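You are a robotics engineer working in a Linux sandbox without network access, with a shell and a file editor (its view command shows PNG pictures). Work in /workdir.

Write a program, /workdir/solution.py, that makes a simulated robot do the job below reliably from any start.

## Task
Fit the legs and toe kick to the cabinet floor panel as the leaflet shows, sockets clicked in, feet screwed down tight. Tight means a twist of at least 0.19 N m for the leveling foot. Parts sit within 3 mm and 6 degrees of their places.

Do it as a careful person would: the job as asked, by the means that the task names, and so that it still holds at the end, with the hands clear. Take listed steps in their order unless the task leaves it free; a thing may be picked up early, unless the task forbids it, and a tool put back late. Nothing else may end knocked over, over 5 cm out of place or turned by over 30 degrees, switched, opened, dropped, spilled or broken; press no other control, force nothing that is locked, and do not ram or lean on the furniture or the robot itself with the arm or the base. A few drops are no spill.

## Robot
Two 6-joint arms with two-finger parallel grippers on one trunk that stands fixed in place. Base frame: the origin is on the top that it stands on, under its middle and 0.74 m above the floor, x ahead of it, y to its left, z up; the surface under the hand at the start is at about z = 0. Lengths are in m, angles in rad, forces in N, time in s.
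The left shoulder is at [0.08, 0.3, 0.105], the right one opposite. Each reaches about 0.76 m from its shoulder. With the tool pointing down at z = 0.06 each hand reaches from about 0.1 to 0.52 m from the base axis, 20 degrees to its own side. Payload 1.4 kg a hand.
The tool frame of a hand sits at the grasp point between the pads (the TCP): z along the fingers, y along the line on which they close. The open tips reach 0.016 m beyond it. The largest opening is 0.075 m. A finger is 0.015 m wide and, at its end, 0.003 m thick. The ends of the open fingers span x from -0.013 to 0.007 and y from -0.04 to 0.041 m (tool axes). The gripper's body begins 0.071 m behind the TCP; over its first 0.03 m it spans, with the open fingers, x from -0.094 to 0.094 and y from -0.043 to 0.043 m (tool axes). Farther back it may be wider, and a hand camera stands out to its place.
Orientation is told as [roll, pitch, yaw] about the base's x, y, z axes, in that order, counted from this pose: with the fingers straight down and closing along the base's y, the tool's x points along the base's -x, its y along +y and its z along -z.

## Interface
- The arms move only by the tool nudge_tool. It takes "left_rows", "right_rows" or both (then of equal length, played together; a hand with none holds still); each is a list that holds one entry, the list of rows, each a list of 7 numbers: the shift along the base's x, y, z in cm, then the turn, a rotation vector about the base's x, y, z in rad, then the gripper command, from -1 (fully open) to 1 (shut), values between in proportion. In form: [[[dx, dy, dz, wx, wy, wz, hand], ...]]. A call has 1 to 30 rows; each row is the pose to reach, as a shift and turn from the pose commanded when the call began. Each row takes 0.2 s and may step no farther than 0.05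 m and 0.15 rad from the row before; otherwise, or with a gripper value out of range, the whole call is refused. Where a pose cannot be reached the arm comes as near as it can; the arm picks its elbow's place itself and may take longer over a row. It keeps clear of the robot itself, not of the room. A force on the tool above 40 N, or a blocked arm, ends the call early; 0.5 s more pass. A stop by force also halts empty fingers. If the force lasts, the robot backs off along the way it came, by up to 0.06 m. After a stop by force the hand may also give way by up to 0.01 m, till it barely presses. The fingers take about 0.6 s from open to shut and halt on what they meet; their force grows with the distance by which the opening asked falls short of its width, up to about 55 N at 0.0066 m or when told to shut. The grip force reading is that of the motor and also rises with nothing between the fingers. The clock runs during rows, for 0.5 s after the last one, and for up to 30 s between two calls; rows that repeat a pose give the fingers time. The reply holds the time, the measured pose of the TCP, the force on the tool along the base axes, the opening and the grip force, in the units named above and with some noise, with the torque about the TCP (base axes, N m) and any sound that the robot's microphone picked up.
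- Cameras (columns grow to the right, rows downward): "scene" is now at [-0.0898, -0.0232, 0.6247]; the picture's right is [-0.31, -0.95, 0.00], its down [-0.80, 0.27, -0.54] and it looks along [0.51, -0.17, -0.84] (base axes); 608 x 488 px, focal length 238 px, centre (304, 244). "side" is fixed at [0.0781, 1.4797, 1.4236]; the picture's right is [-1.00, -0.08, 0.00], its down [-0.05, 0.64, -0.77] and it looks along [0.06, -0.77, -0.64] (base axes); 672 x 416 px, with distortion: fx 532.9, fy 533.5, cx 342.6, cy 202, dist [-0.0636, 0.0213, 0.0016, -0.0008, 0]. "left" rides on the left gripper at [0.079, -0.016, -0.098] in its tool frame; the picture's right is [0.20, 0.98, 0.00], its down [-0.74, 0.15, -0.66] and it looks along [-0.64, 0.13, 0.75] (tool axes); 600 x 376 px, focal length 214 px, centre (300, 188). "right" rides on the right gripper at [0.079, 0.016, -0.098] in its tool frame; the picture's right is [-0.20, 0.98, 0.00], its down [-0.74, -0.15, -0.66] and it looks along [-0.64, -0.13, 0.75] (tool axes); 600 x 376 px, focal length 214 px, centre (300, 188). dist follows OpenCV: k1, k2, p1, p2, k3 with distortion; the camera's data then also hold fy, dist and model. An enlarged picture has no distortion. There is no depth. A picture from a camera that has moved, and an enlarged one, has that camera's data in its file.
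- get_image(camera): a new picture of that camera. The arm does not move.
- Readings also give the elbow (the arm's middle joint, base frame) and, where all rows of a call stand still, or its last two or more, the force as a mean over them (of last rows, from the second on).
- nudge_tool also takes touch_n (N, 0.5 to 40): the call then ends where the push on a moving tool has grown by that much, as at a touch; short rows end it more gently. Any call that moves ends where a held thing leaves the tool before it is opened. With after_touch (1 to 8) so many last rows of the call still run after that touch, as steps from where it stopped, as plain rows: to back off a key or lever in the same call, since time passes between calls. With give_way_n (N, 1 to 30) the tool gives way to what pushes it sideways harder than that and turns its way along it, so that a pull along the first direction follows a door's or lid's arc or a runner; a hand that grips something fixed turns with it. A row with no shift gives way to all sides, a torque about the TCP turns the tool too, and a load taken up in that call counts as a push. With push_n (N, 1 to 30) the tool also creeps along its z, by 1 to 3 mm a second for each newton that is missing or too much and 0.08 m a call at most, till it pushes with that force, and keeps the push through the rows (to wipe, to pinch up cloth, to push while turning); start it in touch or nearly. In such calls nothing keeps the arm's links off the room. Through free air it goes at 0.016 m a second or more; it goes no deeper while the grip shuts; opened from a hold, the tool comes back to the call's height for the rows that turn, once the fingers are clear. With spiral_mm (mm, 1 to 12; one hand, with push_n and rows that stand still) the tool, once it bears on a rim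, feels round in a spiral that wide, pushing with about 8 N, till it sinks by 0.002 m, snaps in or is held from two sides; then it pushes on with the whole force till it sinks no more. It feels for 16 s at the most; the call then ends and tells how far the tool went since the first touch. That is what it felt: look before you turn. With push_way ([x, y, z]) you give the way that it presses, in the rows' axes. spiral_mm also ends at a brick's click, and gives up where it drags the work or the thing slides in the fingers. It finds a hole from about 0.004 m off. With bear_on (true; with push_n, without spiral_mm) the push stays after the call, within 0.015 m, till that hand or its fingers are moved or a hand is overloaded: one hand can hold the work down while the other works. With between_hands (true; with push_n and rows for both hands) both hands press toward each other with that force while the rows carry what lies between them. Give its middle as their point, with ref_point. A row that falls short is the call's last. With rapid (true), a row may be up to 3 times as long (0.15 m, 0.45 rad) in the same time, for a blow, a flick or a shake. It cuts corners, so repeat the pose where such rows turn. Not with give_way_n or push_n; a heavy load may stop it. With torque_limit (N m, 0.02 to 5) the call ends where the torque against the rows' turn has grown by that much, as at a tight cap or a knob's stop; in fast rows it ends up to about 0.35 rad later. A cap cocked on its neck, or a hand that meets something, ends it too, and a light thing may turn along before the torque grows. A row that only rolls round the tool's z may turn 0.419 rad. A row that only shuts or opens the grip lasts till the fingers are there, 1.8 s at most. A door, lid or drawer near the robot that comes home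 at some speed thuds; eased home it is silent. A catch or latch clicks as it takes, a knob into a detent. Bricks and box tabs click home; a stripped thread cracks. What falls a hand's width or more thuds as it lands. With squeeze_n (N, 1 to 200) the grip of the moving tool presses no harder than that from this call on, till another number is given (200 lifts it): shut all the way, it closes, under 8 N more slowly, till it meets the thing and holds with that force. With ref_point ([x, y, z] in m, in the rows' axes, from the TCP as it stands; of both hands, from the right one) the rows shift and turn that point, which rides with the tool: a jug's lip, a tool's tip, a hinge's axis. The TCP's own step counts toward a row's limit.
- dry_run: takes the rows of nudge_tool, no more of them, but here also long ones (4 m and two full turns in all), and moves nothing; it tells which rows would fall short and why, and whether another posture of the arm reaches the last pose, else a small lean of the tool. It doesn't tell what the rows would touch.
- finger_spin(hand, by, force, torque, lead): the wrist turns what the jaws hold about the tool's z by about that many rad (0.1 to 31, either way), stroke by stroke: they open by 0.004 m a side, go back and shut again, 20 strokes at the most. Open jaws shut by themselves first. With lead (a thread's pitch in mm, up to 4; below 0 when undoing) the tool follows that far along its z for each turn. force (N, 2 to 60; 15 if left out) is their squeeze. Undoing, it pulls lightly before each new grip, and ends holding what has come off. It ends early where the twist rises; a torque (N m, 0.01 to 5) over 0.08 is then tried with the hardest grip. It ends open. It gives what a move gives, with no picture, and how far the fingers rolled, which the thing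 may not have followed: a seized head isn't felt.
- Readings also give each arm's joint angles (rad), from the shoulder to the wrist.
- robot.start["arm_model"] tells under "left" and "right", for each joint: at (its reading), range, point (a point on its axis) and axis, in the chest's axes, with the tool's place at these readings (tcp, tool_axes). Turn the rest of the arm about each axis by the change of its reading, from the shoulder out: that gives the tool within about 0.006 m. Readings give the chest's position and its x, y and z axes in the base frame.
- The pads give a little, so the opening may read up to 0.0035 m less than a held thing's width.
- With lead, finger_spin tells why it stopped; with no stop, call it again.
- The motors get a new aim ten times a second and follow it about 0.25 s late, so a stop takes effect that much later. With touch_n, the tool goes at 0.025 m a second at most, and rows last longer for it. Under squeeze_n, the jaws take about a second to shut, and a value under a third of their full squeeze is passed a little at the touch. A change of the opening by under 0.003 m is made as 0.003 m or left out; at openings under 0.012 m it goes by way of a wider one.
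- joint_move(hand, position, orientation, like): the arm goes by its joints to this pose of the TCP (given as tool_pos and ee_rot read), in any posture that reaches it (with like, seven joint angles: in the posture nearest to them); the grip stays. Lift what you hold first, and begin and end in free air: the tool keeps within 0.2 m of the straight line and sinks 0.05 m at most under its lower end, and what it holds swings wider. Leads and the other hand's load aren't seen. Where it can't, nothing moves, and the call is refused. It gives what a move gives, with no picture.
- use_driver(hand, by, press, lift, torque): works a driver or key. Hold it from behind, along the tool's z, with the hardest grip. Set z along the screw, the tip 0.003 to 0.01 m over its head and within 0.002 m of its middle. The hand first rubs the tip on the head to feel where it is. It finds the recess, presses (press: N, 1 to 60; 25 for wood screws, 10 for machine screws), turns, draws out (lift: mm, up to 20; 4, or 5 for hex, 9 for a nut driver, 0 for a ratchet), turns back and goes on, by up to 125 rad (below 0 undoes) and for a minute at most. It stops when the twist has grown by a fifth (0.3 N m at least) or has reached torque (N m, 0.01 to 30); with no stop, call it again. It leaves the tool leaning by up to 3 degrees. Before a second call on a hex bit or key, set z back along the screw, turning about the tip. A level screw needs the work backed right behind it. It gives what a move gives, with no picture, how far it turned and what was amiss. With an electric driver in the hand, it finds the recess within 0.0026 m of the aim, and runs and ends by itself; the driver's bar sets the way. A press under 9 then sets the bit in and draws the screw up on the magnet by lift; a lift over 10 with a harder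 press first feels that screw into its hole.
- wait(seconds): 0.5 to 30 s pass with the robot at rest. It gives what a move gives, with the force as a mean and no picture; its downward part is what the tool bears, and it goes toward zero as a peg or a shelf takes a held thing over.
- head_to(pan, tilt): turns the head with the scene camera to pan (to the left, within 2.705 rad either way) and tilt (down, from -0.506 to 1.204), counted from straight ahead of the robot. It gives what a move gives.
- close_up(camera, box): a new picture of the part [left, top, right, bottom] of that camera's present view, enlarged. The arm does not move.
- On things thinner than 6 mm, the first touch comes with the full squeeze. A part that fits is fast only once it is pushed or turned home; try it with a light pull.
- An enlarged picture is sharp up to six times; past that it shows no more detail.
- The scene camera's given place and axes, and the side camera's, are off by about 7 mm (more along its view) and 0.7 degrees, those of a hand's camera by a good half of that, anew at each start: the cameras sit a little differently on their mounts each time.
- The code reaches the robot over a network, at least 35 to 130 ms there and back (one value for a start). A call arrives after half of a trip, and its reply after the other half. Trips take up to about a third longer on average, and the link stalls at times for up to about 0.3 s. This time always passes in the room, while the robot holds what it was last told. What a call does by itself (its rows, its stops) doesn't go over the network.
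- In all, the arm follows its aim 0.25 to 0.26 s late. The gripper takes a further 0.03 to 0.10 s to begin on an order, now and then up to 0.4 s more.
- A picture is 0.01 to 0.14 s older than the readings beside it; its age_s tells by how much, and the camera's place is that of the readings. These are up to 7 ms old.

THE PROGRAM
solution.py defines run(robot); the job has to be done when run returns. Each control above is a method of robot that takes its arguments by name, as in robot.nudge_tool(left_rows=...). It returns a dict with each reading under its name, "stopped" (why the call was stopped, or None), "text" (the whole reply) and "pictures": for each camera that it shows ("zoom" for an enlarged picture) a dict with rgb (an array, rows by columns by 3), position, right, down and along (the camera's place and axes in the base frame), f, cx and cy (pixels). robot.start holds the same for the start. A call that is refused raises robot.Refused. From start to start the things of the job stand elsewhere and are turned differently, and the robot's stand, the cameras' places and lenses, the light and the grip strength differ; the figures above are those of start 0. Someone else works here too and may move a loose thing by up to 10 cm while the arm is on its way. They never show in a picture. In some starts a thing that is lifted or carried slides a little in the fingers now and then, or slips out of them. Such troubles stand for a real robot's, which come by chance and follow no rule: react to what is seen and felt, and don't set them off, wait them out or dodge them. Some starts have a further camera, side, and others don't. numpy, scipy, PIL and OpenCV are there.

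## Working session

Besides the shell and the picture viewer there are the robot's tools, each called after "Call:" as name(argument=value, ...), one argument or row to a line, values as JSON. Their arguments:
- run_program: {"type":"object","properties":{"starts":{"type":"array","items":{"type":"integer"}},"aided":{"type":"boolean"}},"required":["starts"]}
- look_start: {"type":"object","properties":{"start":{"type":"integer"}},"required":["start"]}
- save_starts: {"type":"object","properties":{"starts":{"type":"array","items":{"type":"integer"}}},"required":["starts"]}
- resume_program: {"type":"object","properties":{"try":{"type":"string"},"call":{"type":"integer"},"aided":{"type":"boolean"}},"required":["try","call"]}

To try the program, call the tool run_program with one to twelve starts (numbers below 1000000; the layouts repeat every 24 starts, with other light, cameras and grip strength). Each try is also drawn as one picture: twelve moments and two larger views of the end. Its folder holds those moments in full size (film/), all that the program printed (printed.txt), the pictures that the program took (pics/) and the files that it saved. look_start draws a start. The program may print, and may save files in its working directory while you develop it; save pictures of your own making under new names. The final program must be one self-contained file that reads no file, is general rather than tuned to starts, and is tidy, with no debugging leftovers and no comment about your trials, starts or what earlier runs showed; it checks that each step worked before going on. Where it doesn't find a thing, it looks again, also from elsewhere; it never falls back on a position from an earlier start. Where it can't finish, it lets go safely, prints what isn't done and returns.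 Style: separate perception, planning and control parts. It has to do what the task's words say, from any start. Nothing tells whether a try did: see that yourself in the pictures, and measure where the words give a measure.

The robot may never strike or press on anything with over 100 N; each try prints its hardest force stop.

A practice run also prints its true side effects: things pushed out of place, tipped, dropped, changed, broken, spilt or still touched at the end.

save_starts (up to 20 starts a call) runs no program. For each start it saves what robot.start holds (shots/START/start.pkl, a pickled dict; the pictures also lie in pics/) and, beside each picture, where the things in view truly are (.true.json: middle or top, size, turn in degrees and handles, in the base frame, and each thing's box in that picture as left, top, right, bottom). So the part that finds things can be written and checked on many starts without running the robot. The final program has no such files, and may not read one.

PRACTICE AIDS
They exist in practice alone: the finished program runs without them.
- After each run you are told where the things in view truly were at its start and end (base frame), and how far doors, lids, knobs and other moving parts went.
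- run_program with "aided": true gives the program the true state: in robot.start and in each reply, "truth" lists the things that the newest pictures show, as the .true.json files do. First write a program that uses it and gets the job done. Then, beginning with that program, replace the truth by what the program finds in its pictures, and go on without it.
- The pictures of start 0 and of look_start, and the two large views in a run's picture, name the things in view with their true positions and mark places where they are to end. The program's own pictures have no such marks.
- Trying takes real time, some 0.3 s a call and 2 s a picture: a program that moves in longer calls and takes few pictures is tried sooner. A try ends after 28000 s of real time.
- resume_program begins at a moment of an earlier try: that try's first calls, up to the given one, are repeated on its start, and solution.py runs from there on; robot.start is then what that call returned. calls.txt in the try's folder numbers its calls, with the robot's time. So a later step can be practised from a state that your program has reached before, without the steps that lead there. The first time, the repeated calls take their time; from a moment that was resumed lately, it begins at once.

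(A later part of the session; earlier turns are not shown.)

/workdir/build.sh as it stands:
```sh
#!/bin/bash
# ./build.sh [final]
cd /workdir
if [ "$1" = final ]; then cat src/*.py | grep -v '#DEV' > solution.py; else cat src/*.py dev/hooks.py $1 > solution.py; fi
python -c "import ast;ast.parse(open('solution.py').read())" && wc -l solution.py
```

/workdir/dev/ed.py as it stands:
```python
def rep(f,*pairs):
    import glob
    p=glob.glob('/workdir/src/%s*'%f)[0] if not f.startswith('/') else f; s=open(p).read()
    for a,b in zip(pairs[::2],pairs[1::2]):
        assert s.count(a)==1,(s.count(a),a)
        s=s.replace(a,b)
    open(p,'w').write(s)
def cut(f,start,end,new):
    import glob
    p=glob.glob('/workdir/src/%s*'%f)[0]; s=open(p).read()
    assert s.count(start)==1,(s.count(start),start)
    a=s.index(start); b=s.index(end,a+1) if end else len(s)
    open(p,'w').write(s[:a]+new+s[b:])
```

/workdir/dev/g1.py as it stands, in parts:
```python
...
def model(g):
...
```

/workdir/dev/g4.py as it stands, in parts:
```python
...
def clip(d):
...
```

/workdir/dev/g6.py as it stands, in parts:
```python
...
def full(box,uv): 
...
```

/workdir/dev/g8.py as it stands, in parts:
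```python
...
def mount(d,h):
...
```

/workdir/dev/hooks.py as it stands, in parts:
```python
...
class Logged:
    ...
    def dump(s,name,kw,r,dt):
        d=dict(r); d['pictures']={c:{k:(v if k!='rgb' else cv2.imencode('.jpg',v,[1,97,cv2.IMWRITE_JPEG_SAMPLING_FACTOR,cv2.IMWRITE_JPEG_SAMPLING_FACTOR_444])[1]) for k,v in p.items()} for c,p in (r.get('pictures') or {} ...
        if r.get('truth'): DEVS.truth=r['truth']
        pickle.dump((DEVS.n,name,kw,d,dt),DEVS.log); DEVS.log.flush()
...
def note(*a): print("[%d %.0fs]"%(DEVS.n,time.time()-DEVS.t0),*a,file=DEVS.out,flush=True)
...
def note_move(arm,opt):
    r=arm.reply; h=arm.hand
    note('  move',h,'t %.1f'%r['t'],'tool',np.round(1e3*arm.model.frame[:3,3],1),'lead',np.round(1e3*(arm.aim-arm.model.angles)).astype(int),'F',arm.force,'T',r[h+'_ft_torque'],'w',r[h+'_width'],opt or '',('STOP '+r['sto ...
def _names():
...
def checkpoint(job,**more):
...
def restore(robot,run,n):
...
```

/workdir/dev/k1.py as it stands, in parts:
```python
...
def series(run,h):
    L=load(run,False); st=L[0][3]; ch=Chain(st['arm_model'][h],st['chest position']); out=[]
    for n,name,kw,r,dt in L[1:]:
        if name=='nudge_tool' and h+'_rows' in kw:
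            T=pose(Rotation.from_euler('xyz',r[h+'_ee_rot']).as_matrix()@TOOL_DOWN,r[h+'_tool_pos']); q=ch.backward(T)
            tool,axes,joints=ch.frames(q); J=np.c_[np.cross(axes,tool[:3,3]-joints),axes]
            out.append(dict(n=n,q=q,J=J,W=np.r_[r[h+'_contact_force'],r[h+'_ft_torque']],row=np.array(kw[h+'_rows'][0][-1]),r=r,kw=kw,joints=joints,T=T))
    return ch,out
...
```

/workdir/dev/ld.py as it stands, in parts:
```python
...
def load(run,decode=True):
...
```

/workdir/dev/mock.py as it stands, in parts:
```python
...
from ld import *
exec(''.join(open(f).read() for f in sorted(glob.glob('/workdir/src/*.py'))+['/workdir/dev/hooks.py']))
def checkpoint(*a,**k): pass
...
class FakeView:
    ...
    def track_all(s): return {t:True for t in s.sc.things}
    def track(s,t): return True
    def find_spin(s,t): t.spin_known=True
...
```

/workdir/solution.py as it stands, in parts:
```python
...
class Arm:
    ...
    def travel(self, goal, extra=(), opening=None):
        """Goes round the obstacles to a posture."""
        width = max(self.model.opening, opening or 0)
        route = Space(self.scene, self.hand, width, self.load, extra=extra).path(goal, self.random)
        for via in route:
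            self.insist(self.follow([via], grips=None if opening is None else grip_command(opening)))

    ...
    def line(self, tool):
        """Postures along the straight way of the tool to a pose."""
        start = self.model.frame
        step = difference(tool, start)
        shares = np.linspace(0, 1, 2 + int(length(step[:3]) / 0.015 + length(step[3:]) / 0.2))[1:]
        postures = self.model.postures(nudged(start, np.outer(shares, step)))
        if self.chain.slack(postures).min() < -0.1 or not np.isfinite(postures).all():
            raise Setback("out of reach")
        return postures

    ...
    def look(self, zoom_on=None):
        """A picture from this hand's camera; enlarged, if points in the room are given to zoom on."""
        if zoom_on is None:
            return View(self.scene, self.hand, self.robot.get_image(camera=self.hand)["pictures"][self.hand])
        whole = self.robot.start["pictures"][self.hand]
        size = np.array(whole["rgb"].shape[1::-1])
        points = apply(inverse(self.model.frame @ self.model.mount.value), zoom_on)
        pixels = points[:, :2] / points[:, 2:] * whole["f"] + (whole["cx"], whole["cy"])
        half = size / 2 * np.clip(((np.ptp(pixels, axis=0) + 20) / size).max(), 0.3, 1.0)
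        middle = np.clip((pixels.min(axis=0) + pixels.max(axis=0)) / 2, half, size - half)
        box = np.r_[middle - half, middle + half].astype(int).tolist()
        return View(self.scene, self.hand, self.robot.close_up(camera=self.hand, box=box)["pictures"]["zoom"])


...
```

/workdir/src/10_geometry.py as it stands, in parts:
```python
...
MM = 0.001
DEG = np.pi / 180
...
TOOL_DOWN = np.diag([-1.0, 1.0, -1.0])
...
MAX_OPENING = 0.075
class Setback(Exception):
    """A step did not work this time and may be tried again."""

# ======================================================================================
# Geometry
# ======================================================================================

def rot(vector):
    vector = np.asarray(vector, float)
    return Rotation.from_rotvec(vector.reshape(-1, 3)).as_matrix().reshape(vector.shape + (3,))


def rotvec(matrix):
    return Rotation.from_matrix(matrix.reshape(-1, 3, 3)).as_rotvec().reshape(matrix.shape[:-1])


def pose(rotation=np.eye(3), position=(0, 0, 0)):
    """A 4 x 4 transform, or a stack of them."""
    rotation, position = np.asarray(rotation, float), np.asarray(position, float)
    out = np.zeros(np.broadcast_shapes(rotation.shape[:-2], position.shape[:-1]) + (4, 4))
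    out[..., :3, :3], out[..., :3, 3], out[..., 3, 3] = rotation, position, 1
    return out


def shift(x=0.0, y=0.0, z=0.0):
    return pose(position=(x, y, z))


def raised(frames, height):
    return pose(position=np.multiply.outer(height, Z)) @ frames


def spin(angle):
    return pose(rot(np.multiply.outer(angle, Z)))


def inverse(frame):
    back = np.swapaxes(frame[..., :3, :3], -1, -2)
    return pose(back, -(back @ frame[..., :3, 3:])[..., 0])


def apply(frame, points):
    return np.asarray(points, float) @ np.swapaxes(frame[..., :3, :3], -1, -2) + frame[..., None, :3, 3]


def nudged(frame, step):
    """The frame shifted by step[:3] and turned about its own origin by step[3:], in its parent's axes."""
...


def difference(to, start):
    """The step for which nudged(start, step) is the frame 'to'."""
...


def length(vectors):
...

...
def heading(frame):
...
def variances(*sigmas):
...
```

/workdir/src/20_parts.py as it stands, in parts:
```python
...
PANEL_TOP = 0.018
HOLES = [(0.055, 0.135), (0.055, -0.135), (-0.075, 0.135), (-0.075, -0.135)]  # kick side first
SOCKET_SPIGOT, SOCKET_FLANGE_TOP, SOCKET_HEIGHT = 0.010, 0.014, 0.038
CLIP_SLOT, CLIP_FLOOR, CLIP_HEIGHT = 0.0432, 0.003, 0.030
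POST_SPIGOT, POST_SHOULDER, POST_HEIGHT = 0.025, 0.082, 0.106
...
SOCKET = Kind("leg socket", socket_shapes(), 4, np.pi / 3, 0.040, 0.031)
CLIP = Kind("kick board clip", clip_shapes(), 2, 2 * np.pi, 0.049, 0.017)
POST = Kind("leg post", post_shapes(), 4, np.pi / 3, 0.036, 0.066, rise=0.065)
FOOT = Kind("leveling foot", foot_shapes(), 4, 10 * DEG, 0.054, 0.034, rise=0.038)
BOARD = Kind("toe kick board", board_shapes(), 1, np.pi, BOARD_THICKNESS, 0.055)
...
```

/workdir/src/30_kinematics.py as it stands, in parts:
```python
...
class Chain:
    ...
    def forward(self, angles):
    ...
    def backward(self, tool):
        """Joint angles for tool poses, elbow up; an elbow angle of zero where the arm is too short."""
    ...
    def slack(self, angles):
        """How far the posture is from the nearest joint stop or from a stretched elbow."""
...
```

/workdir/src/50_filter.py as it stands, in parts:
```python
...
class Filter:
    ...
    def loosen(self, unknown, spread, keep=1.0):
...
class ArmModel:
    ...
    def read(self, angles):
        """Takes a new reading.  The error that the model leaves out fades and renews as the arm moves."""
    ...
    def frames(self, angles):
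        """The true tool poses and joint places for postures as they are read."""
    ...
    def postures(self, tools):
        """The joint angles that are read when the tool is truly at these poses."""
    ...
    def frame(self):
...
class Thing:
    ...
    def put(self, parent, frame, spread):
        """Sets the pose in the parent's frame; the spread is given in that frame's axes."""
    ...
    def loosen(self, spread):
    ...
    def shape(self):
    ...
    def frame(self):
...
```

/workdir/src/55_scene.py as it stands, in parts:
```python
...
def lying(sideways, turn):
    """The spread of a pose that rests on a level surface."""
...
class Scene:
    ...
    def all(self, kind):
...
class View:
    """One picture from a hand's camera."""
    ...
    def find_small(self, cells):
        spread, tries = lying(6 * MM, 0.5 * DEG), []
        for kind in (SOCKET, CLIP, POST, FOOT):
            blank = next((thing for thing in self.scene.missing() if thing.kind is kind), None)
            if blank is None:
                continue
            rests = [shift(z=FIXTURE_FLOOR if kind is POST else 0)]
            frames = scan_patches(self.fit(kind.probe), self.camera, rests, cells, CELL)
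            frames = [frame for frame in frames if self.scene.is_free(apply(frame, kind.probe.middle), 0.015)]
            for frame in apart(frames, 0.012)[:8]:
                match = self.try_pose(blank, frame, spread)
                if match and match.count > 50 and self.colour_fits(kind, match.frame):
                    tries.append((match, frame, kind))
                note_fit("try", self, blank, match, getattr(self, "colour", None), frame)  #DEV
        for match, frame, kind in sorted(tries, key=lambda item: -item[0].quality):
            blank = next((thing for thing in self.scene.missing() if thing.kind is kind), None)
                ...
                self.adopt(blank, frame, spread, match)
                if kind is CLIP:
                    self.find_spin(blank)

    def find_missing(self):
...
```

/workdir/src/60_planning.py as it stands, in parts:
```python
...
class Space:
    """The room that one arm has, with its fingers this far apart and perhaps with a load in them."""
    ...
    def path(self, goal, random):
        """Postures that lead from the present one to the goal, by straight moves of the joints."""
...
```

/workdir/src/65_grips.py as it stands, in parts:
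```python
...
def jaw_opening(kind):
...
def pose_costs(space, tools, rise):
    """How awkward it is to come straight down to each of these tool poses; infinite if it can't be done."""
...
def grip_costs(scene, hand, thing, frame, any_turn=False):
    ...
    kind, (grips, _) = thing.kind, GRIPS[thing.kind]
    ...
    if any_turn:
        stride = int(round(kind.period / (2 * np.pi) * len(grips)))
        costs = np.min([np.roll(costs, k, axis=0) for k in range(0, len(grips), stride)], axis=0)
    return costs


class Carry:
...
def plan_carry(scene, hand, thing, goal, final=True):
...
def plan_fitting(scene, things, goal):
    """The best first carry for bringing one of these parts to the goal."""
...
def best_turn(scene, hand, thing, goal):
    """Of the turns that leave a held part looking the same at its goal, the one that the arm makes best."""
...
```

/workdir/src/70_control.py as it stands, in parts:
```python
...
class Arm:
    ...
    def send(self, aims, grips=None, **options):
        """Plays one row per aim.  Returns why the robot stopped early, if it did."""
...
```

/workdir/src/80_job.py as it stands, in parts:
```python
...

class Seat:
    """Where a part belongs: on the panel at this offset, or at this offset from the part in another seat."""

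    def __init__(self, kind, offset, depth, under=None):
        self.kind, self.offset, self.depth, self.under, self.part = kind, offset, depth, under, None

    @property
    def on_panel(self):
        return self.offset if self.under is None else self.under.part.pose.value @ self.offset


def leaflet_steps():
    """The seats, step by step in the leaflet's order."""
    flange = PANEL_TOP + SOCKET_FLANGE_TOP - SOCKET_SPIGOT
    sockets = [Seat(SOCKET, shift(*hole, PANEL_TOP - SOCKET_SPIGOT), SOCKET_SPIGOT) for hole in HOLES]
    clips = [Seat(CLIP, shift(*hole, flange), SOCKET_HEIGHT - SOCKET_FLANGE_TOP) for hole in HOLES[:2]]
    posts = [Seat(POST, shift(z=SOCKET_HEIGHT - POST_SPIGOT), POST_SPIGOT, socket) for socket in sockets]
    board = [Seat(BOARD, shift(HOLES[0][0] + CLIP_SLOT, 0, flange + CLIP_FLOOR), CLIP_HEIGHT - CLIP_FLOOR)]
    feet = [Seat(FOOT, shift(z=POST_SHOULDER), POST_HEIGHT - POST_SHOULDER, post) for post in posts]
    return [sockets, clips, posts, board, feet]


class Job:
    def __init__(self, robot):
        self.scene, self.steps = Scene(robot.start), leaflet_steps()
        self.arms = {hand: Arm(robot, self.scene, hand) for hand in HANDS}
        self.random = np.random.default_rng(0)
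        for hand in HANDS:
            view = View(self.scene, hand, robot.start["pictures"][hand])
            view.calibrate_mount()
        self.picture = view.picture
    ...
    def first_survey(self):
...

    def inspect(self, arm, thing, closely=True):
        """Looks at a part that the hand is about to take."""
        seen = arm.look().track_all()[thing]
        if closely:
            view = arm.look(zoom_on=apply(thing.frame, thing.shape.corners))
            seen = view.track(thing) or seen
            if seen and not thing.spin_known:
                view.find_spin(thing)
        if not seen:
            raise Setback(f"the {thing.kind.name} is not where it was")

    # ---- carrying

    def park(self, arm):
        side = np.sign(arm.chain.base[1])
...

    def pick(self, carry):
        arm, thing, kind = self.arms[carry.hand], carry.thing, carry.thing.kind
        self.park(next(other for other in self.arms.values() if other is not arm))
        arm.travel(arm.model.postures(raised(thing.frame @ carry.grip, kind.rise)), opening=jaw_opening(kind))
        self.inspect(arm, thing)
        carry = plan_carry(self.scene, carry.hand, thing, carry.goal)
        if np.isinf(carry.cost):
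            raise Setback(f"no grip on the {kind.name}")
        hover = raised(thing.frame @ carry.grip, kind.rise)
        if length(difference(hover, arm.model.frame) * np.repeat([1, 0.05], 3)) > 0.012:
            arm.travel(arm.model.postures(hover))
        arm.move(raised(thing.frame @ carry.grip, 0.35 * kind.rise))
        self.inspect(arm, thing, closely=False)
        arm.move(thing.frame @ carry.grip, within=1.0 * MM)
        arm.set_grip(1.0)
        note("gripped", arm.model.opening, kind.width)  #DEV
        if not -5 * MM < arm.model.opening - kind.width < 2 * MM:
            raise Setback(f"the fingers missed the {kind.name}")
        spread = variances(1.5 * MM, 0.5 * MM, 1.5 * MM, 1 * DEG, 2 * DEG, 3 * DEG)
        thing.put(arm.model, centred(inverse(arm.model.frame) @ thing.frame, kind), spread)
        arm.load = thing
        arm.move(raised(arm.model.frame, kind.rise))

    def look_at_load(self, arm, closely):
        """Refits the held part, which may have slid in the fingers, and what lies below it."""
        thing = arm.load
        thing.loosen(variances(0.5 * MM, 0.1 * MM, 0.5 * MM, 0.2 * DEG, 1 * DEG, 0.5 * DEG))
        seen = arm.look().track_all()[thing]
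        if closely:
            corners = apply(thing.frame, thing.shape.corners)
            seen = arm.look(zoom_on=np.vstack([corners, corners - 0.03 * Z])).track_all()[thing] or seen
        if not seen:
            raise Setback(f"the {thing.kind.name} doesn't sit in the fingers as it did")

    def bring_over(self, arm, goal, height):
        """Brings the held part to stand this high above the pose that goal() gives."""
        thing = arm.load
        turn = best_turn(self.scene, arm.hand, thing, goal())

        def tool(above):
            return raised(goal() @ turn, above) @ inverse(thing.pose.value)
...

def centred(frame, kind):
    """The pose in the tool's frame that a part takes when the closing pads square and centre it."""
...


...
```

```bash
cd /workdir && grep -vE 'move|track' runs/021_start1/out.txt | cut -d']' -f2- | sed 's/  */ /g'
```

```text
 locked [-0.19 0.47 26.74] [ 1.8 -1.15 -0.11 0.32 3.44 -0.28]
 j2 peck [ 0.11 0.59 22.72] [ 0.55 8.78 -0.92 -1.18 1.02 0.99]
 j2 peck [ 0.48 0.84 23.22] [ 0.29 8.46 -2.33 -1.35 1.61 0.6 ]
 j2 peck [ 0.15 -0.17 23.22] [ 2.69 5.23 3.1 -4.54 1.82 -0.05]
 j2 peck [ 0.75 0.83 25.74] [ 0.32 2.54 -2.23 -1.88 1.66 0.2 ]
 j2 peck [ 0.33 1.17 24.55] [-0.66 2.12 3.23 -5.06 0.81 -0.63]
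 j2 peck [-0.38 0.61 27.16] [ 0.81 -2.55 0.68 0.23 1.34 -1.29]
 0 approach 0.1 [ 2.01 -2.79 -2.4 0.45 1.61 -0.33] [ 0.29 0.08 28.05]
 0 approach 3.6 [ 4.4 -3.39 -3.31 -0.23 1.38 -0.11] [ 0.69 -1.04 28.54]
 0 approach -2.8 [-2.42 -3.22 -4.4 0.64 1.21 -0.91] [ 0.68 2.02 28.78]
 0 approach 3.6 [ 4.65 -5.63 -1.11 -2.08 2.08 -0. ] [ 0.72 -1.01 28.95]
 0 approach -1.5 [ 0.93 -4.87 -0.46 -1.59 1.5 0.41] [ 0.42 0.53 28.47]
 0 approach -0.6 [ 0.31 -5.05 0.25 -2.14 1.36 -0.2 ] [ 0.4 0.81 28.38]
 0 approach 2.6 [ 3.37 -3.37 -2.62 -0.31 3.27 -0.1 ] [ 0.52 -0.19 28.35]
 0 approach -0.7 [ 0.67 -4.28 -2.66 0.28 2.18 -0.81] [ 0.38 0.84 28.77]
 J 0 approach [1.92 0.79 0.43 1.06 2.44 0.92 0.75 1.39] sd 0.6
 0 dither 0.4 [ 0.04 -4.31 -3.02 0.63 2.04 -1.42] [ 0.36 1.12 28.88]
 0 dither -3.8 [-4.63 -3.57 -3.81 0.39 1.17 -1.11] [ 0.58 3.04 28.8 ]
 0 dither 2.0 [ 2.38 -2.81 -5.11 1.25 2.12 -1.09] [ 0.63 0.09 28.76]
 0 dither 0.3 [-1.53 -4.81 -0.98 -0.94 1.92 -1.98] [ 0.3 1.85 28.59]
 0 dither -1.4 [-0.76 -4.05 -3.45 0.82 2.09 -1.22] [ 0.38 1.5 28.89]
 0 dither 2.3 [ 3. -2. -6.07 1.37 2.03 -1.46] [ 0.77 -0.16 28.66]
 0 dither -1.6 [-1.29 -3.42 -4.06 0.45 1.03 -1.76] [ 0.58 1.58 28.79]
 0 dither -0.4 [-1.9 -3.14 -4.56 1.07 2.27 -0.39] [ 0.54 2.03 28.79]
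 J 0 dither [-0.35 -0.85 0.35 -1.84 0.6 0.69 0.28 -1.53] sd 0.9
 2 approach -3.7 [-0.25 -1.95 0.76 2.02 2.38 -2.16] [-0.99 1.4 26.89]
 2 approach -1.0 [ 0.02 -3.99 3.98 -4.51 2.14 -2.26] [ 0.05 1.26 26.99]
 2 approach -3.0 [-0.04 -5.25 8.36 -4.47 2.11 -2.1 ] [-0.94 1.27 26.4 ]
 2 approach -2.4 [ 0.97 -3.36 1.64 -0.53 2.64 -1.18] [-0.48 0.89 27.29]
 2 approach 2.5 [-0.22 -3.12 -0.39 2.14 2.08 -2.28] [-0.76 1.35 27.7 ]
 2 approach -2.2 [-2.35 -1.84 -6.33 2.66 -0.78 -2.67] [ 0.42 1.79 28.7 ]
 2 approach -0.1 [-0.25 0.2 0.45 -0.44 0.49 -2.19] [-0.36 1.1 26.09]
 2 approach 4.8 [-0.29 -1.08 8.67 2.43 1.39 -1.57] [-2.99 1.26 24.51]
 J 2 approach [ 4.42 4.95 11.33 4.01 -2.9 -4.13 0.6 3.86] sd 4.6
 2 dither 4.6 [-0.21 0.98 -1.77 3.53 1.75 -1.98] [-0.95 1.32 26.3 ]
 2 dither 2.2 [-0.22 -0.11 -9.62 3.08 2.2 -0.7 ] [ 1.01 1.36 28.79]
 2 dither 0.4 [-0.89 2.47 -9.22 3.54 -0.17 -1.09] [ 0.72 1.25 27.59]
 2 dither -2.2 [-2.26 0.59 -3.67 -0.21 -0.46 -2.44] [ 0.47 1.88 27.01]
 2 dither -3.4 [-2.56 -0.24 -2.28 -0.78 -0.52 -2.73] [ 0.32 2.01 27.01]
 2 dither 4.7 [-1.46 0.15 2.75 2.73 0.94 -1.05] [-1.77 1.71 25.52]
 2 dither 0.2 [-0.9 1.12 8.28 -1.9 0.21 -1.35] [-1.85 1.37 23.72]
 2 dither -3.8 [-0.33 1.61 -1.03 -3.18 1.63 -1.49] [ 0.61 1.41 25.9 ]
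 J 2 dither [ -6.39 -11.87 -9.63 -1.44 1.11 -1.95 8.12 2.82] sd 6.2
 3 approach 2.0 [-1.66 0.41 -0.39 3.05 -0.35 -1.41] [-1.16 1.6 26.22]
 3 approach 4.4 [-2.35 1.12 -6.34 7.32 -0.17 -2.15] [-0.97 1.96 27.42]
 3 approach 1.8 [-1.74 0.23 4.34 -2.45 -0.05 -1.55] [-0.81 1.73 25.12]
 3 approach 6.7 [ 0.47 -0.46 4.57 1.52 0.93 -1.12] [-1.89 0.9 25.32]
 3 approach -7.4 [ -1.04 -1.1 1.56 -13.17 -0.17 -1.92] [ 2.71 1.47 26.51]
 3 approach 0.5 [-0.9 -0.05 0.81 1.31 -0.29 -2.69] [-1.02 1.38 26.13]
 3 approach -0.7 [-0.32 1.52 -1.59 -4.8 1.12 -2.61] [ 1.1 1.42 26.11]
 3 approach -7.0 [-1.79 -0.74 2.64 -7.38 -0.67 -2.13] [ 0.88 1.72 26.03]
 J 3 approach [ 1.08 2.9 -4.25 -5.16 -5.81 0.85 -4.15 -0.38] sd 3.1
 3 dither 2.3 [-1.4 0.11 -6.59 5.78 0.98 -1.42] [-0.53 1.79 27.93]
 3 dither 5.6 [ 0.27 -0.51 -4.38 5.12 0.59 -1.68] [-0.84 0.99 27.62]
 3 dither 1.5 [ -0.49 1.46 -11.97 7.64 0.86 -0.68] [ 0.17 1.34 28.72]
 3 dither -3.8 [-0.28 -1.4 -0.12 -7.67 0.93 -0.93] [ 1.6 1.33 27.02]
 3 dither 5.4 [-1.16 -1.15 -4.43 3.62 0.4 -1.28] [-0.44 1.6 27.94]
 3 dither 0.2 [ 0.07 -0.33 -4.05 -2.26 2.26 -0.41] [ 1.02 1.4 27.52]
 3 dither 0.2 [-0.23 0.8 -8.03 3.42 1.24 -0.5 ] [ 0.38 1.33 28.02]
 3 dither 4.0 [-0.21 -0.19 -4.9 5.3 0.49 -2.15] [-0.83 1.24 27.63]
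 J 3 dither [ 3.52 -0.52 6.15 -3.83 -1.82 -2.41 3.25 1.25] sd 3.2
 4 approach -7.0 [ -1.89 -0.66 -4.97 3.91 -11.45 -1.88] [-0.42 -0.27 27.94]
 4 approach 6.4 [-0.15 -0.55 -7.03 2.48 6.74 -1.51] [ 0.4 2.4 28.34]
 4 approach 3.7 [-1.3 -0.43 -5.07 0.05 -0.56 -1.65] [ 0.6 1.55 27.84]
 4 approach 5.7 [-0.16 -0.17 -5.66 0.73 6.74 -1.53] [ 0.53 2.42 27.84]
 4 approach -6.2 [ -2.12 -1.44 -2.36 -1.72 -10.22 -2.38] [ 0.47 0.14 27.64]
 4 approach 6.0 [-1.92 0.98 -6.75 2.2 1.83 -2.14] [ 0.34 2.33 27.65]
 4 approach -6.2 [ 0.23 1.92 -7.06 2.81 -3.83 -1.87] [ 0.23 0.28 27.33]
 4 approach -8.4 [ -1.75 1.31 -7.41 2.49 -10.78 -1.88] [ 0.42 -0.15 27.73]
 J 4 approach [-4.41 0.35 -4.23 1. -4.06 -4.22 2.34 -2.41] sd 2.6
 4 dither 7.1 [-2.03 0.78 -7.67 2.06 7.5 -2.36] [ 0.56 3.48 27.96]
 4 dither 7.2 [-1.14 1.01 -5.32 1.43 7.05 -1.35] [ 0.2 2.95 27.25]
 4 dither 7.5 [ 0.21 0.44 -0.41 -2.25 9.02 -0.97] [ 0.06 2.72 26.25]
 4 dither -0.6 [-1.73 -0.43 -6.61 -0.33 -0.01 -2.2 ] [ 0.99 1.92 28.25]
 4 dither -4.5 [-0.31 -0.62 -1.55 -2.07 -3.31 -2.53] [ 0.3 0.69 27.05]
 4 dither -9.9 [-0.22 0.46 -2.46 -0.99 -8.99 -2.31] [ 0.2 -0.43 26.84]
 4 dither 2.9 [-0.66 -0.55 -2.27 -0.46 5.79 -2.85] [ 0. 2.58 27.16]
 4 dither 4.4 [-1.88 -0.87 0.25 -1.48 3. -3.95] [-0.31 2.65 26.67]
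 J 4 dither [ 0.4 -0.18 1.49 0.55 1.21 0.87 2.87 -1.4 ] sd 1.2
```

```bash
cd /workdir
cat > dev/x.py <<'E'
KK=np.array([80,80,80,10,10,10.])
def yielding(arm,force):
    tool,axes,joints=arm.chain.frames(arm.model.angles); p=(tool@arm.load.pose.value)[:3,3]
    return np.cross(axes,p-joints)@force/KK
def run(robot):
    job,m=restore(robot,'012_start1',179); arm,seat,turn=m['arm'],m['seat'],m['turn']; thing=arm.load; panel=job.scene.panel
    def goal(): return panel.frame@seat.on_panel@turn
    def rel(): return 1e3*difference(thing.frame,raised(goal(),seat.depth))
    rng=np.random.default_rng(0); bias=np.zeros(2)
    for tilt,u,F in ((7,X,8),(0,X,12)):
        def Q(h,o=(0,0)): return arm.model.postures(shift(*np.multiply(o-bias,MM))@raised(nudged(goal(),np.r_[0,0,0,tilt*DEG*np.cross(Z,u)]),seat.depth+np.asarray(h)*MM)@inverse(thing.pose.value))
        arm.send(np.vstack([np.linspace(arm.aim,Q(26),4)[1:],Q([26,20,12,4])])); note('dry',rel())
        job.look_at_load(arm,True); note('dry',rel())
        for k in range(22):
            o=rng.uniform(-2,2,2)+(u[:2] if tilt else 0)*1.0
            arm.send(Q([10,24,24,16,8,0,-6],o)); r=rel(); bias+=.4*(r[:2]-o)
            q=arm.model.angles; arm.send(np.linspace(arm.aim,q+yielding(arm,-F*Z),6)[1:]); r2=rel()
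            note('try',o,r[:3],'IN ' if r2[2]<-6 else 'out',r2)
        arm.send(Q([10,14])); job.look_at_load(arm,True); note('after',rel())
E
./build.sh dev/x.py
```

```text
1783 solution.py
```

Call:
resume_program(
  try="012_start1",
  call=179,
)

```text
start 1: the program crashed; ended at 318 s after 56 calls; force stops 0; side effects: base clip1 is still touched; picture: runs/022_start1/film.png
truly, at the start (base frame, m): leg post middle [0.21, -0.425, 0.057], turned -90.0 degrees; leg post middle [0.28, -0.425, 0.057], turned -90.0 degrees; leg post middle [0.35, -0.425, 0.057], turned -90.0 degrees; leg post middle [0.42, -0.425, 0.057], turned -90.0 degrees; kick board clip middle [0.399, 0.171, 0.015], turned -74.0 degrees; kick board clip middle [0.392, 0.279, 0.015], turned -89.0 degrees; toe kick board middle [0.365, 0.08, 0.042], turned 0.0 degrees; leg socket middle [0.149, 0.159, 0.019], turned -90.0 degrees; leveling foot middle [0.113, -0.508, 0.02], turned -76.0 degrees; leg socket middle [0.195, 0.249, 0.019], turned -96.0 degrees; leveling foot middle [0.109, -0.594, 0.02], turned -56.0 degrees; leg socket middle [0.285, 0.158, 0.019], turned -79.0 degrees; leveling foot middle [0.378, -0.549, 0.02], turned -77.0 degrees; leg socket middle [0.289, 0.273, 0.019], turned -31.0 degrees; leveling foot middle [0.264, -0.51, 0.02], turned -72.0 degrees; screw box middle [0.358, -0.891, 0.238], turned -86.0 degrees
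truly, at the end (base frame, m): leg post middle [0.21, -0.425, 0.057], turned -90.0 degrees; leg post middle [0.28, -0.425, 0.057], turned -90.0 degrees; leg post middle [0.35, -0.425, 0.057], turned -90.0 degrees; leg post middle [0.42, -0.425, 0.057], turned -90.0 degrees; kick board clip middle [0.399, 0.171, 0.015], turned -74.0 degrees; kick board clip middle [0.367, -0.033, 0.061], turned -91.0 degrees; toe kick board middle [0.365, 0.08, 0.042], turned 0.0 degrees; leg socket middle [0.352, -0.305, 0.027], turned 150.0 degrees; leveling foot middle [0.113, -0.508, 0.02], turned -76.0 degrees; leg socket middle [0.224, -0.305, 0.03], turned 148.0 degrees; leveling foot middle [0.109, -0.594, 0.02], turned -56.0 degrees; leg socket middle [0.354, -0.035, 0.027], turned -90.0 degrees; leveling foot middle [0.378, -0.549, 0.02], turned -77.0 degrees; leg socket middle [0.224, -0.034, 0.027], turned -90.0 degrees; leveling foot middle [0.264, -0.51, 0.02], turned -72.0 degrees; cabinet floor panel middle [0.298, -0.169, 0.009], turned -90.0 degrees
Traceback (most recent call last):
  File "solution.py", line 1780, in run
    arm.send(Q([10,24,24,16,8,0,-6],o)); r=rel(); bias+=.4*(r[:2]-o)
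    ~~~~~~~~^^^^^^^^^^^^^^^^^^^^^^^^^^^
  File "solution.py", line 1418, in send
    self.take(self.robot.nudge_tool(**{self.hand + "_rows": [np.c_[steps, grips[batch]].tolist()]}, **options))
              ~~~~~~~~~~~~~~~~~~~~~^^^^^^^^^^^^^^^^^^^^^^^^^^^^^^^^^^^^^^^^^^^^^^^^^^^^^^^^^^^^^^^^^^^^^^^^^^^
  File "solution.py", line 1716, in f
    t=time.time(); DEVS.n+=1; r=getattr(s.r,name)(**kw); s.dump(name,kw,r,time.time()-t); return r
                                ~~~~~~~~~~~~~~~~~^^^^^^
Refused: row 1 steps farther than a row can; nothing moved
```

```bash
cd /workdir && grep -vE 'move|track' runs/022_start1/out.txt | cut -d']' -f2- | sed 's/  */ /g'
```

```text
 dry [ -0.7 2.08 1.95 19.39 123.02 3.75]
 dry [ -0.59 1.02 1.78 20.21 122.66 3.51]
 try [ 1.55 -0.92] [ 1.59 0.17 -1.9 ] out [ 1.61 0.75 -3.27 12.97 109.74 2.92]
 try [-0.84 -1.93] [-0.9 -1.45 0.43] out [ -0.26 0.04 -0.74 6.82 113.02 0.94]
 try [2.25 1.65] [ 0.36 1.46 -10.5 ] IN [ -0.08 2.04 -12.58 18.81 132.42 5.18]
 try [1.43 0.92] [ 0.65 0.42 -3.89] out [ 0.13 0.99 -5.07 14.51 129.01 4.79]
 try [1.17 1.74] [ 0.5 1.73 -9.22] IN [ 0.1 2.12 -11.21 15.78 133.91 4.89]
 try [ 2.26 -1.99] [ 2.25 -1.38 -0.57] out [ 2.71 -0.35 -2.16 6.46 120.82 4. ]
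 try [ 2.43 -1.87] [ 3.41 -1.81 -0.88] out [ 3.33 -1.43 -1.97 4.09 116.43 3.82]
 try [ 1.92 -1.3 ] [ 2.61 -0.8 -1.14] out [ 3.37 0.12 -3.13 5.46 119.1 1.95]
 try [2.45 0.17] [ 2.51 0.08 -2.12] out [ 2.1 1.18 -4.88 7.61 123.49 4.18]
 try [ 0.2 -0.31] [ 0.59 -0.44 -4.19] out [ 1.05 0.09 -5.5 7.31 122.6 2.15]
 try [-0.89 -1.5 ] [-0.98 0.09 -8.39] IN [ -0.62 1.19 -10.07 14.65 132.23 1.94]
 try [1.68 0.59] [ 1.35 0.48 -4.17] out [ 1.35 0.62 -5.68 9.38 127.03 4.38]
 try [ 1.46 -0.47] [ 1.24 -0.88 -2.9 ] IN [ 1.18 -0.09 -6.3 11.24 126.11 2.68]
 try [2.99 1.92] [ 1.67 0.8 -5.25] IN [ 1.41 0.75 -6.46 8.35 125.28 4.32]
 try [1.74 0.6 ] [ 2.02 0.16 -5.57] IN [ 1.47 0.43 -7.06 9.4 127.08 1.43]
 try [ 1.75 -0.44] [ 1.95 -0.28 -5.56] IN [ 1.95 0.41 -6.66 7.55 128.03 2.16]
 try [-0.46 0.89] [0.55 0.75 1.59] IN [ 0.65 1.31 -9.1 6.52 126.25 2.1 ]
 try [ 1.1 -0.76] [ 1.05 -0.47 -5.45] IN [ 1. 0.17 -7.04 9.15 127.11 2.49]
 try [0.94 1.56] [0.22 0.45 1.52] out [ 1.01 1.53 -4.98 3.92 121.87 3.92]
 try [ 2.74 -0.57] [ 2.91 -0.42 -3.25] out [ 2.55 0.64 -5.63 11.67 128. 2.88]
 try [ 1.29 -0.71] [ 1.42 -0.17 -5.63] IN [ 1.66 0.5 -6.82 9.92 128.92 2.61]
 try [ 1.38 -0.65] [ 1.35 -0.14 -5.91] IN [ 1.39 0.29 -7.3 5.3 124.55 3.08]
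 after [ 3.29 -2.47 18.27 37.47 190.79 -15.26]
 dry [ -0.56 0.85 0. 6.6 14.75 -10.61]
 dry [ -1.27 0.8 -0.39 17.41 21.89 -20.52]
 try [-0.43 1.56] [-1.26 1.19 -1.11] out [ -1.4 2.66 -3.07 8.25 13.07 -11.09]
```

```bash
cd /workdir
cat > src/70_control.py <<'E'


# ======================================================================================
# Control: one arm
# ======================================================================================

class Arm:
    """Moves one arm.  Its joints are springs with friction: they trail their aims, and push as far as these lead."""

    STIFFNESS = np.array([80, 80, 80, 10, 10, 10])
    SHAKE = np.outer([1, 0, -0.8, 0, 0.6, 0, -0.4, 0], [0.010, 0, 0, 0, 0.018, 0.016])

    def __init__(self, robot, scene, hand):
        self.robot, self.scene, self.hand, self.model = robot, scene, hand, scene.arms[hand]
        self.chain, self.aim = self.model.chain, self.model.angles
        self.grip, self.load, self.heard = -1.0, None, ""
        self.trail = 3 * MM * Z
        self.random = np.random.default_rng(0)

    def take(self, reply):
        rotation = Rotation.from_euler("xyz", reply[self.hand + "_ee_rot"]).as_matrix() @ TOOL_DOWN
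        self.model.read(self.chain.backward(pose(rotation, reply[self.hand + "_tool_pos"])))
        self.model.opening = reply[self.hand + "_width"]
        self.heard += " ".join(line for line in reply["text"].splitlines() if line.startswith("heard"))
        self.reply = reply  #DEV

    def send(self, aims, grip=None, **options):
        """Plays a row for each aim, and more where the step to it is too long."""
        aims, self.grip = self.spaced(aims, 0.045, at_least=1), self.grip if grip is None else grip
        for batch in np.array_split(aims, 1 + (len(aims) - 1) // 30):
            steps = difference(self.chain.forward(batch), self.chain.forward(self.aim)) * np.repeat([100, 1], 3)
            rows = np.c_[steps, np.full(len(steps), self.grip)].tolist()
            reply = self.robot.nudge_tool(**{self.hand + "_rows": [rows]}, **options)
            self.take(reply)
            self.aim = self.model.angles if reply["stopped"] else batch[-1]
            note_move(self, options)  #DEV
            if reply["stopped"]:
                raise Stopped(reply["stopped"])

    def spaced(self, aims, pace, at_least=0):
        """Aims along straight moves of the joints through these, with the tool going at most so far in a row."""
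        fine = np.vstack([self.aim] + [np.linspace(a, b, 9)[1:] for a, b in zip([self.aim, *aims], aims)])
        tools = self.chain.forward(fine)
        steps = difference(tools[1:], tools[:-1])
        rows = np.maximum(length(steps[:, :3]) / pace, length(steps[:, 3:]) / 0.135).reshape(-1, 8) + 1e-9
        if at_least:
            rows *= np.ceil(rows.sum(axis=1, keepdims=True)) / rows.sum(axis=1, keepdims=True)
        rows = np.r_[0, np.cumsum(rows)]
        marks = np.linspace(0, rows[-1], 1 + max(1, int(np.ceil(rows[-1] - 1e-6))))[1:]
        return np.transpose([np.interp(marks, rows, joint) for joint in fine.T])

    def postures(self, tools):
        postures = self.model.postures(tools)
        if not np.isfinite(postures).all() or self.chain.slack(postures).min() < -0.1:
            raise Setback("out of reach")
        return postures

    def travel(self, goal, extra=(), opening=None):
        """Goes round the obstacles to a posture."""
        width = max(self.model.opening, opening or 0)
        for via in Space(self.scene, self.hand, width, self.load, extra=extra).path(goal, self.random):
            self.send(self.spaced([via], 0.035), None if opening is None else grip_command(opening))

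    def move(self, tool, pace=0.015):
        """Moves the tool straight to a pose."""
        start = self.model.frame
        step = difference(tool, start)
        shares = np.linspace(0, 1, 2 + int(length(step[:3]) / 0.015 + length(step[3:]) / 0.2))[1:]
        self.send(self.spaced(self.postures(nudged(start, np.outer(shares, step))), pace))

    def rise(self, height):
        self.move(raised(self.model.frame, height))

    def descend(self, tool, height=0.02, free=True):
        """Comes straight down on a pose from so high above it, and returns by how much it missed.

        A fading shake at the top frees the joints that hardly turn on the way down.  How far the tool trails is
        learnt for the next time; in height only if nothing was in the way.
        """
        aimed = shift(*-self.trail) @ tool
        way = self.postures(raised(aimed, np.linspace(height, 0, 2 + int(height / 0.008))))
        below = (aimed[2, 3] + height - self.model.frame[2, 3]) > 0.008
        lift = [self.postures(raised(self.model.frame, 0.008))] if below else []
        self.send(np.vstack([*lift, way[0], way[0] + self.SHAKE, way[1:]]))
        miss = self.model.frame[:3, 3] - tool[:3, 3]
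        self.trail += np.clip(miss * ((0.7, 0.7, 0.7) if free else (0.35, 0.35, 0)), -0.008, 0.008)
        return miss

    def pushing(self, tools, force):
        """Aims at which the tool, held at these poses, pushes its load down with this force and no other."""
        postures = self.postures(tools)
        tool, axes, joints = self.chain.frames(postures)
        levers = np.cross(axes, (tool @ self.load.pose.value)[..., None, :3, 3] - joints)[..., 2]
        return postures - np.asarray(force)[..., None] * levers / self.STIFFNESS

    def set_grip(self, command, **options):
        self.send(np.array([self.aim] * 2), command, **options)

    def look(self, zoom_on=None):
        """A picture from this hand's camera; enlarged, if points in the room are given to zoom on."""
        if zoom_on is None:
            return View(self.scene, self.hand, self.robot.get_image(camera=self.hand)["pictures"][self.hand])
        whole = self.robot.start["pictures"][self.hand]
        size = np.array(whole["rgb"].shape[1::-1])
        points = apply(inverse(self.model.frame @ self.model.mount.value), zoom_on)
        pixels = points[:, :2] / points[:, 2:] * whole["f"] + (whole["cx"], whole["cy"])
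        half = size / 2 * np.clip(((np.ptp(pixels, axis=0) + 20) / size).max(), 0.3, 1.0)
        middle = np.clip((pixels.min(axis=0) + pixels.max(axis=0)) / 2, half, size - half)
        box = np.r_[middle - half, middle + half].astype(int).tolist()
        return View(self.scene, self.hand, self.robot.close_up(camera=self.hand, box=box)["pictures"]["zoom"])


def grip_command(opening):
    return float(np.clip(1 - 2 * opening / MAX_OPENING, -1, 1))
E
python - <<'E'
import sys; sys.path.insert(0,'dev')
from ed import *
rep('10','''# ======================================================================================
# Geometry''','''class Stopped(Setback):
    """The robot ended a move early."""


# ======================================================================================
# Geometry''')
cut('80','    def pick(self, carry):','def centred(frame, kind):','''    def pick(self, carry):
        arm, thing, kind = self.arms[carry.hand], carry.thing, carry.thing.kind
        self.park(next(other for other in self.arms.values() if other is not arm))
        arm.travel(arm.postures(raised(thing.frame @ carry.grip, kind.rise)), opening=jaw_opening(kind))
        self.inspect(arm, thing)
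        carry = plan_carry(self.scene, carry.hand, thing, carry.goal)
        if np.isinf(carry.cost):
            raise Setback(f"no grip on the {kind.name}")
        hover = raised(thing.frame @ carry.grip, kind.rise)
        if length(difference(hover, arm.model.frame) * np.repeat([1, 0.05], 3)) > 0.012:
            arm.travel(arm.postures(hover))
        arm.descend(raised(thing.frame @ carry.grip, 0.5 * kind.rise), 0.5 * kind.rise)
        self.inspect(arm, thing, closely=False)
        for _ in range(3):
            miss = arm.descend(thing.frame @ carry.grip, 0.5 * kind.rise)
            note("pick miss", 1e3 * miss, 1e3 * arm.trail)  #DEV
            if length(miss[:2]) < 1.5 * MM and abs(miss[2]) < 2 * MM:
                break
        arm.set_grip(1.0)
        note("gripped", arm.model.opening, kind.width)  #DEV
        if not -5 * MM < arm.model.opening - kind.width < 2 * MM:
            raise Setback(f"the fingers missed the {kind.name}")
        spread = variances(1.5 * MM, 0.5 * MM, 1.5 * MM, 1 * DEG, 2 * DEG, 3 * DEG)
        thing.put(arm.model, centred(inverse(arm.model.frame) @ thing.frame, kind), spread)
        arm.load = thing
        arm.rise(kind.rise + 3 * MM)

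    def look_at_load(self, arm, widely=True):
        """Refits the held part, which may have slid in the fingers, and what lies below it."""
        thing = arm.load
        thing.loosen(variances(0.5 * MM, 0.1 * MM, 0.5 * MM, 0.2 * DEG, 1 * DEG, 0.5 * DEG))
        seen = widely and arm.look().track_all()[thing]
        corners = apply(thing.frame, thing.shape.corners)
        view = arm.look(zoom_on=np.vstack([corners, corners - 0.03 * Z]))
        if not (view.track_all()[thing] or seen):
            raise Setback(f"the {thing.kind.name} doesn't sit in the fingers as it did")
        if not thing.spin_known:
            view.find_spin(thing)

    def bring_over(self, arm, goal):
        """Brings the held part over the pose that goal() gives.  Returns the turn with which it is to go there."""
        thing = arm.load
        if not thing.spin_known:
            self.look_at_load(arm)
        turn = best_turn(self.scene, arm.hand, thing, goal())
        arm.travel(arm.postures(raised(goal() @ turn, thing.kind.rise) @ inverse(thing.pose.value)))
        self.look_at_load(arm)
        return turn

    def let_go(self, arm, parent, frame, spread):
        thing = arm.load
        arm.set_grip(grip_command(jaw_opening(thing.kind)))
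        arm.load = None
        thing.put(parent, frame, spread)
        arm.rise(thing.kind.rise + 3 * MM)

    def set_down(self, arm, stop):
        thing = arm.load
        turn = self.bring_over(arm, lambda: stop)
        arm.descend(raised(stop @ turn, -4 * MM) @ inverse(thing.pose.value), free=False)
        self.let_go(arm, None, shift(*thing.frame[:2, 3], stop[2, 3]) @ spin(heading(thing.frame)), lying(1.5 * MM, 2 * DEG))

    def fit(self, seat):
        panel = self.scene.panel
        while True:
            loose = [thing for thing in self.scene.all(seat.kind) if thing.known and not thing.fitted]
            carry = plan_fitting(self.scene, loose, panel.frame @ seat.on_panel)
            note("CARRY", carry.hand, seat.kind.name, carry.thing.frame[:3, 3], carry.goal[:3, 3], carry.final, carry.cost, rotvec(carry.grip[:3, :3] @ TOOL_DOWN) / DEG)  #DEV
            arm = self.arms[carry.hand]
            self.pick(carry)
            if carry.final:
                break
            self.set_down(arm, carry.goal)
        turn = self.bring_over(arm, lambda: panel.frame @ seat.on_panel)
        checkpoint(self, arm=arm, seat=seat, turn=turn)  #DEV
        self.join(arm, seat, turn)

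    def join(self, arm, seat, turn):
        thing, panel = arm.load, self.scene.panel
        joint = Joint(arm, seat, turn, lambda: self.look_at_load(arm, widely=False))
        joint.enter()
        joint.push_home()
        self.let_go(arm, panel, seat.on_panel @ turn, variances([0.5 * MM] * 3, [0.5 * DEG] * 2, 2 * DEG))
        thing.fitted, seat.part = True, thing
        arm.look().track_all()

    def assemble(self):
        for step in self.steps:
            for seat in step:
                if seat.part is None:
                    checkpoint(self)  #DEV
                    self.fit(seat)


''')
open('src/75_joints.py','w').write('''

# ======================================================================================
# Control: making the joints
# ======================================================================================

def search_pattern(count, pitch):
    """Offsets that cover a disc evenly from its middle outward."""
    k = np.arange(count)
    return pitch * np.sqrt(k)[:, None] * np.c_[np.cos(2.4 * k), np.sin(2.4 * k), 0 * k]


class Joint:
    """Puts the part that an arm holds over a seat into it."""

    def __init__(self, arm, seat, turn, look):
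        self.arm, self.part, self.seat, self.turn, self.look = arm, arm.load, seat, turn, look

    @property
    def home(self):
        return self.arm.scene.panel.frame @ self.seat.on_panel @ self.turn

    @property
    def height(self):
        return self.part.frame[2, 3] - self.home[2, 3]

    def tool(self, height, offset=np.zeros(3), tilt=np.zeros(3)):
        """The tool's poses with the part so high over its place, and shifted and tilted about its lower end."""
        steps = np.concatenate(np.broadcast_arrays(offset + np.multiply.outer(height, Z), tilt), axis=-1)
        return nudged(self.home, steps) @ inverse(self.part.pose.value)

    def low_side(self):
        """The side toward one of the fingers to which the hand can best tip the part."""
        across = self.tool(0.0)[:3, 1] * (1, 1, 0)
        sides = np.array([across, -across]) / length(across)
        space = Space(self.arm.scene, self.arm.hand, self.arm.model.opening, but=[self.part], alone=True)
        tools = self.tool(self.seat.depth, tilt=self.seat.tilt * np.cross(Z, sides))
        costs = pose_costs(space, tools, 0.015)
        return sides[costs.argmin()] if np.isfinite(costs.min()) else 0 * across

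    def enter(self):
        """Feels for the opening.  A round part comes down tipped, so that its rim funnels it in, and is then righted."""
        arm, rim, side = self.arm, self.seat.depth, self.low_side()
        tilt, beside = self.seat.tilt * np.cross(Z, side), self.seat.beside * side
        for attempt, offset in enumerate(search_pattern(self.seat.tries, 0.45 * MM)):
            if attempt % 5 == 0:
                arm.descend(self.tool(rim + 5 * MM, beside, tilt), 0.016)
                self.look()
            arm.descend(self.tool(rim - 5 * MM, beside + offset, tilt), 0.024, free=False)
            landed = self.part.frame[:3, 3] - self.home[:3, 3]
            note("   landed", 1e3 * offset, 1e3 * (landed - beside - rim * Z), side)  #DEV
            tipped = np.array([1, 1, 1, 0.75, 0.5, 0.25, 0, 0])[:, None]
            tools = self.tool(landed[2], landed * (1, 1, 0) - (1 - tipped) * beside, tipped * tilt)
            arm.send(arm.pushing(tools, np.array([2, 4, 5, 5, 5, 5, 4, 4])))
            note("   righted", 1e3 * difference(self.part.frame, raised(self.home, rim)))  #DEV
            if self.height < rim - 4.5 * MM:
                return
        raise Setback(f"the {self.part.kind.name} doesn't go in")

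    def push_home(self):
        """Slides the part down, and pushes it ever harder till it is home."""
        arm = self.arm
        offset = (self.part.frame[:3, 3] - self.home[:3, 3]) * (1, 1, 0)
        arm.send(arm.pushing(self.tool(np.linspace(self.height, 0, 6), offset), 4))
        arm.heard = ""
        for force in self.seat.forces:
            arm.send(arm.pushing(self.tool(np.zeros(8), offset), force * np.array([2, 4, 6, 7, 8, 8, 8, 8]) / 8))
            arm.send(arm.pushing(self.tool(np.zeros(4), offset), force * np.array([3, 2, 1, 0]) / 4))
            note("   pushed", force, 1e3 * difference(self.part.frame, self.home), arm.heard)  #DEV
            if "snap" in arm.heard or not self.seat.clicks and self.height < 1.5 * MM:
                return
        raise Setback(f"the {self.part.kind.name} doesn't go home")
''')
cut('80','class Seat:','class Job:','''class Seat:
    """Where a part belongs: on the panel at this offset, or at this offset from the part in another seat.

    It slides in by the depth.  It is offered at this tilt and so far beside the opening toward its low side, and is
    pushed home with these forces in turn.
    """

    def __init__(self, kind, offset, depth, under=None, tilt=0.0, beside=0.0, forces=(8, 16), clicks=False, tries=15):
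        self.kind, self.offset, self.depth, self.under, self.part = kind, offset, depth, under, None
        self.tilt, self.beside, self.forces, self.clicks, self.tries = tilt, beside, forces, clicks, tries

    @property
    def on_panel(self):
        return self.offset if self.under is None else self.under.part.pose.value @ self.offset


def leaflet_steps():
    """The seats, step by step in the leaflet's order."""
    flange = PANEL_TOP + SOCKET_FLANGE_TOP - SOCKET_SPIGOT
    sockets = [Seat(SOCKET, shift(*hole, PANEL_TOP - SOCKET_SPIGOT), SOCKET_SPIGOT, tilt=5 * DEG, beside=-0.7 * MM,
                    forces=(28, 36, 44), clicks=True) for hole in HOLES]
    clips = [Seat(CLIP, shift(*hole, flange), SOCKET_HEIGHT - SOCKET_FLANGE_TOP, tilt=6 * DEG, beside=0.9 * MM)
             for hole in HOLES[:2]]
    posts = [Seat(POST, shift(z=SOCKET_HEIGHT - POST_SPIGOT), POST_SPIGOT, socket, tries=30) for socket in sockets]
    board = [Seat(BOARD, shift(HOLES[0][0] + CLIP_SLOT, 0, flange + CLIP_FLOOR), CLIP_HEIGHT - CLIP_FLOOR)]
    feet = [Seat(FOOT, shift(z=POST_SHOULDER), POST_HEIGHT - POST_SHOULDER, post) for post in posts]
    return [sockets, clips, posts, board, feet]


''')
rep('80','''            if seen and not thing.spin_known:
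                view.find_spin(thing)''','''            if seen and thing.kind in (SOCKET, CLIP):
                view.find_spin(thing)''')
rep('55','''                if kind is CLIP:
                    self.find_spin(blank)
''','''                if kind is CLIP:
                    self.find_spin(blank)
''')
rep('/workdir/dev/hooks.py',"'F',arm.force,","'F',r[h+'_contact_force'],")
E
cat > dev/x.py <<'E'
def run(robot):
    robot=Logged(robot); job=Job(robot); job.first_survey(); job.steps=job.steps[:3]; job.assemble()
E
./build.sh dev/x.py
```

```text
1849 solution.py
```

```bash
cd /workdir && python - <<'E'
import sys; sys.path.insert(0,'dev')
from ed import *
cut('80','    def inspect(self, arm, thing, closely=True):','    # ---- carrying','''    def inspect(self, arm, thing, closely=True):
        """Looks at a part that the hand is about to take."""
        turning = closely and thing.kind in (SOCKET, CLIP)
        thing.spin_known &= not turning
        seen = arm.look().track_all()[thing]
        if closely:
            view = arm.look(zoom_on=apply(thing.frame, thing.kind.shape.corners))
            seen = view.track(thing) or seen
            if seen and turning:
                view.find_spin(thing)
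        if not seen or turning and not thing.spin_known:
            raise Setback(f"the {thing.kind.name} is not where it was")

''')
rep('65','''        costs = np.min([np.roll(costs, k, axis=0) for k in range(0, len(grips), stride)], axis=0)
''','''        costs = np.min([np.roll(costs, k, axis=0) for k in range(0, len(grips), stride)], axis=0)
        if kind is POST and not thing.spin_known:
            costs = np.broadcast_to(costs.max(axis=0), costs.shape)
''')
E
./build.sh dev/x.py
```

```text
1853 solution.py
```

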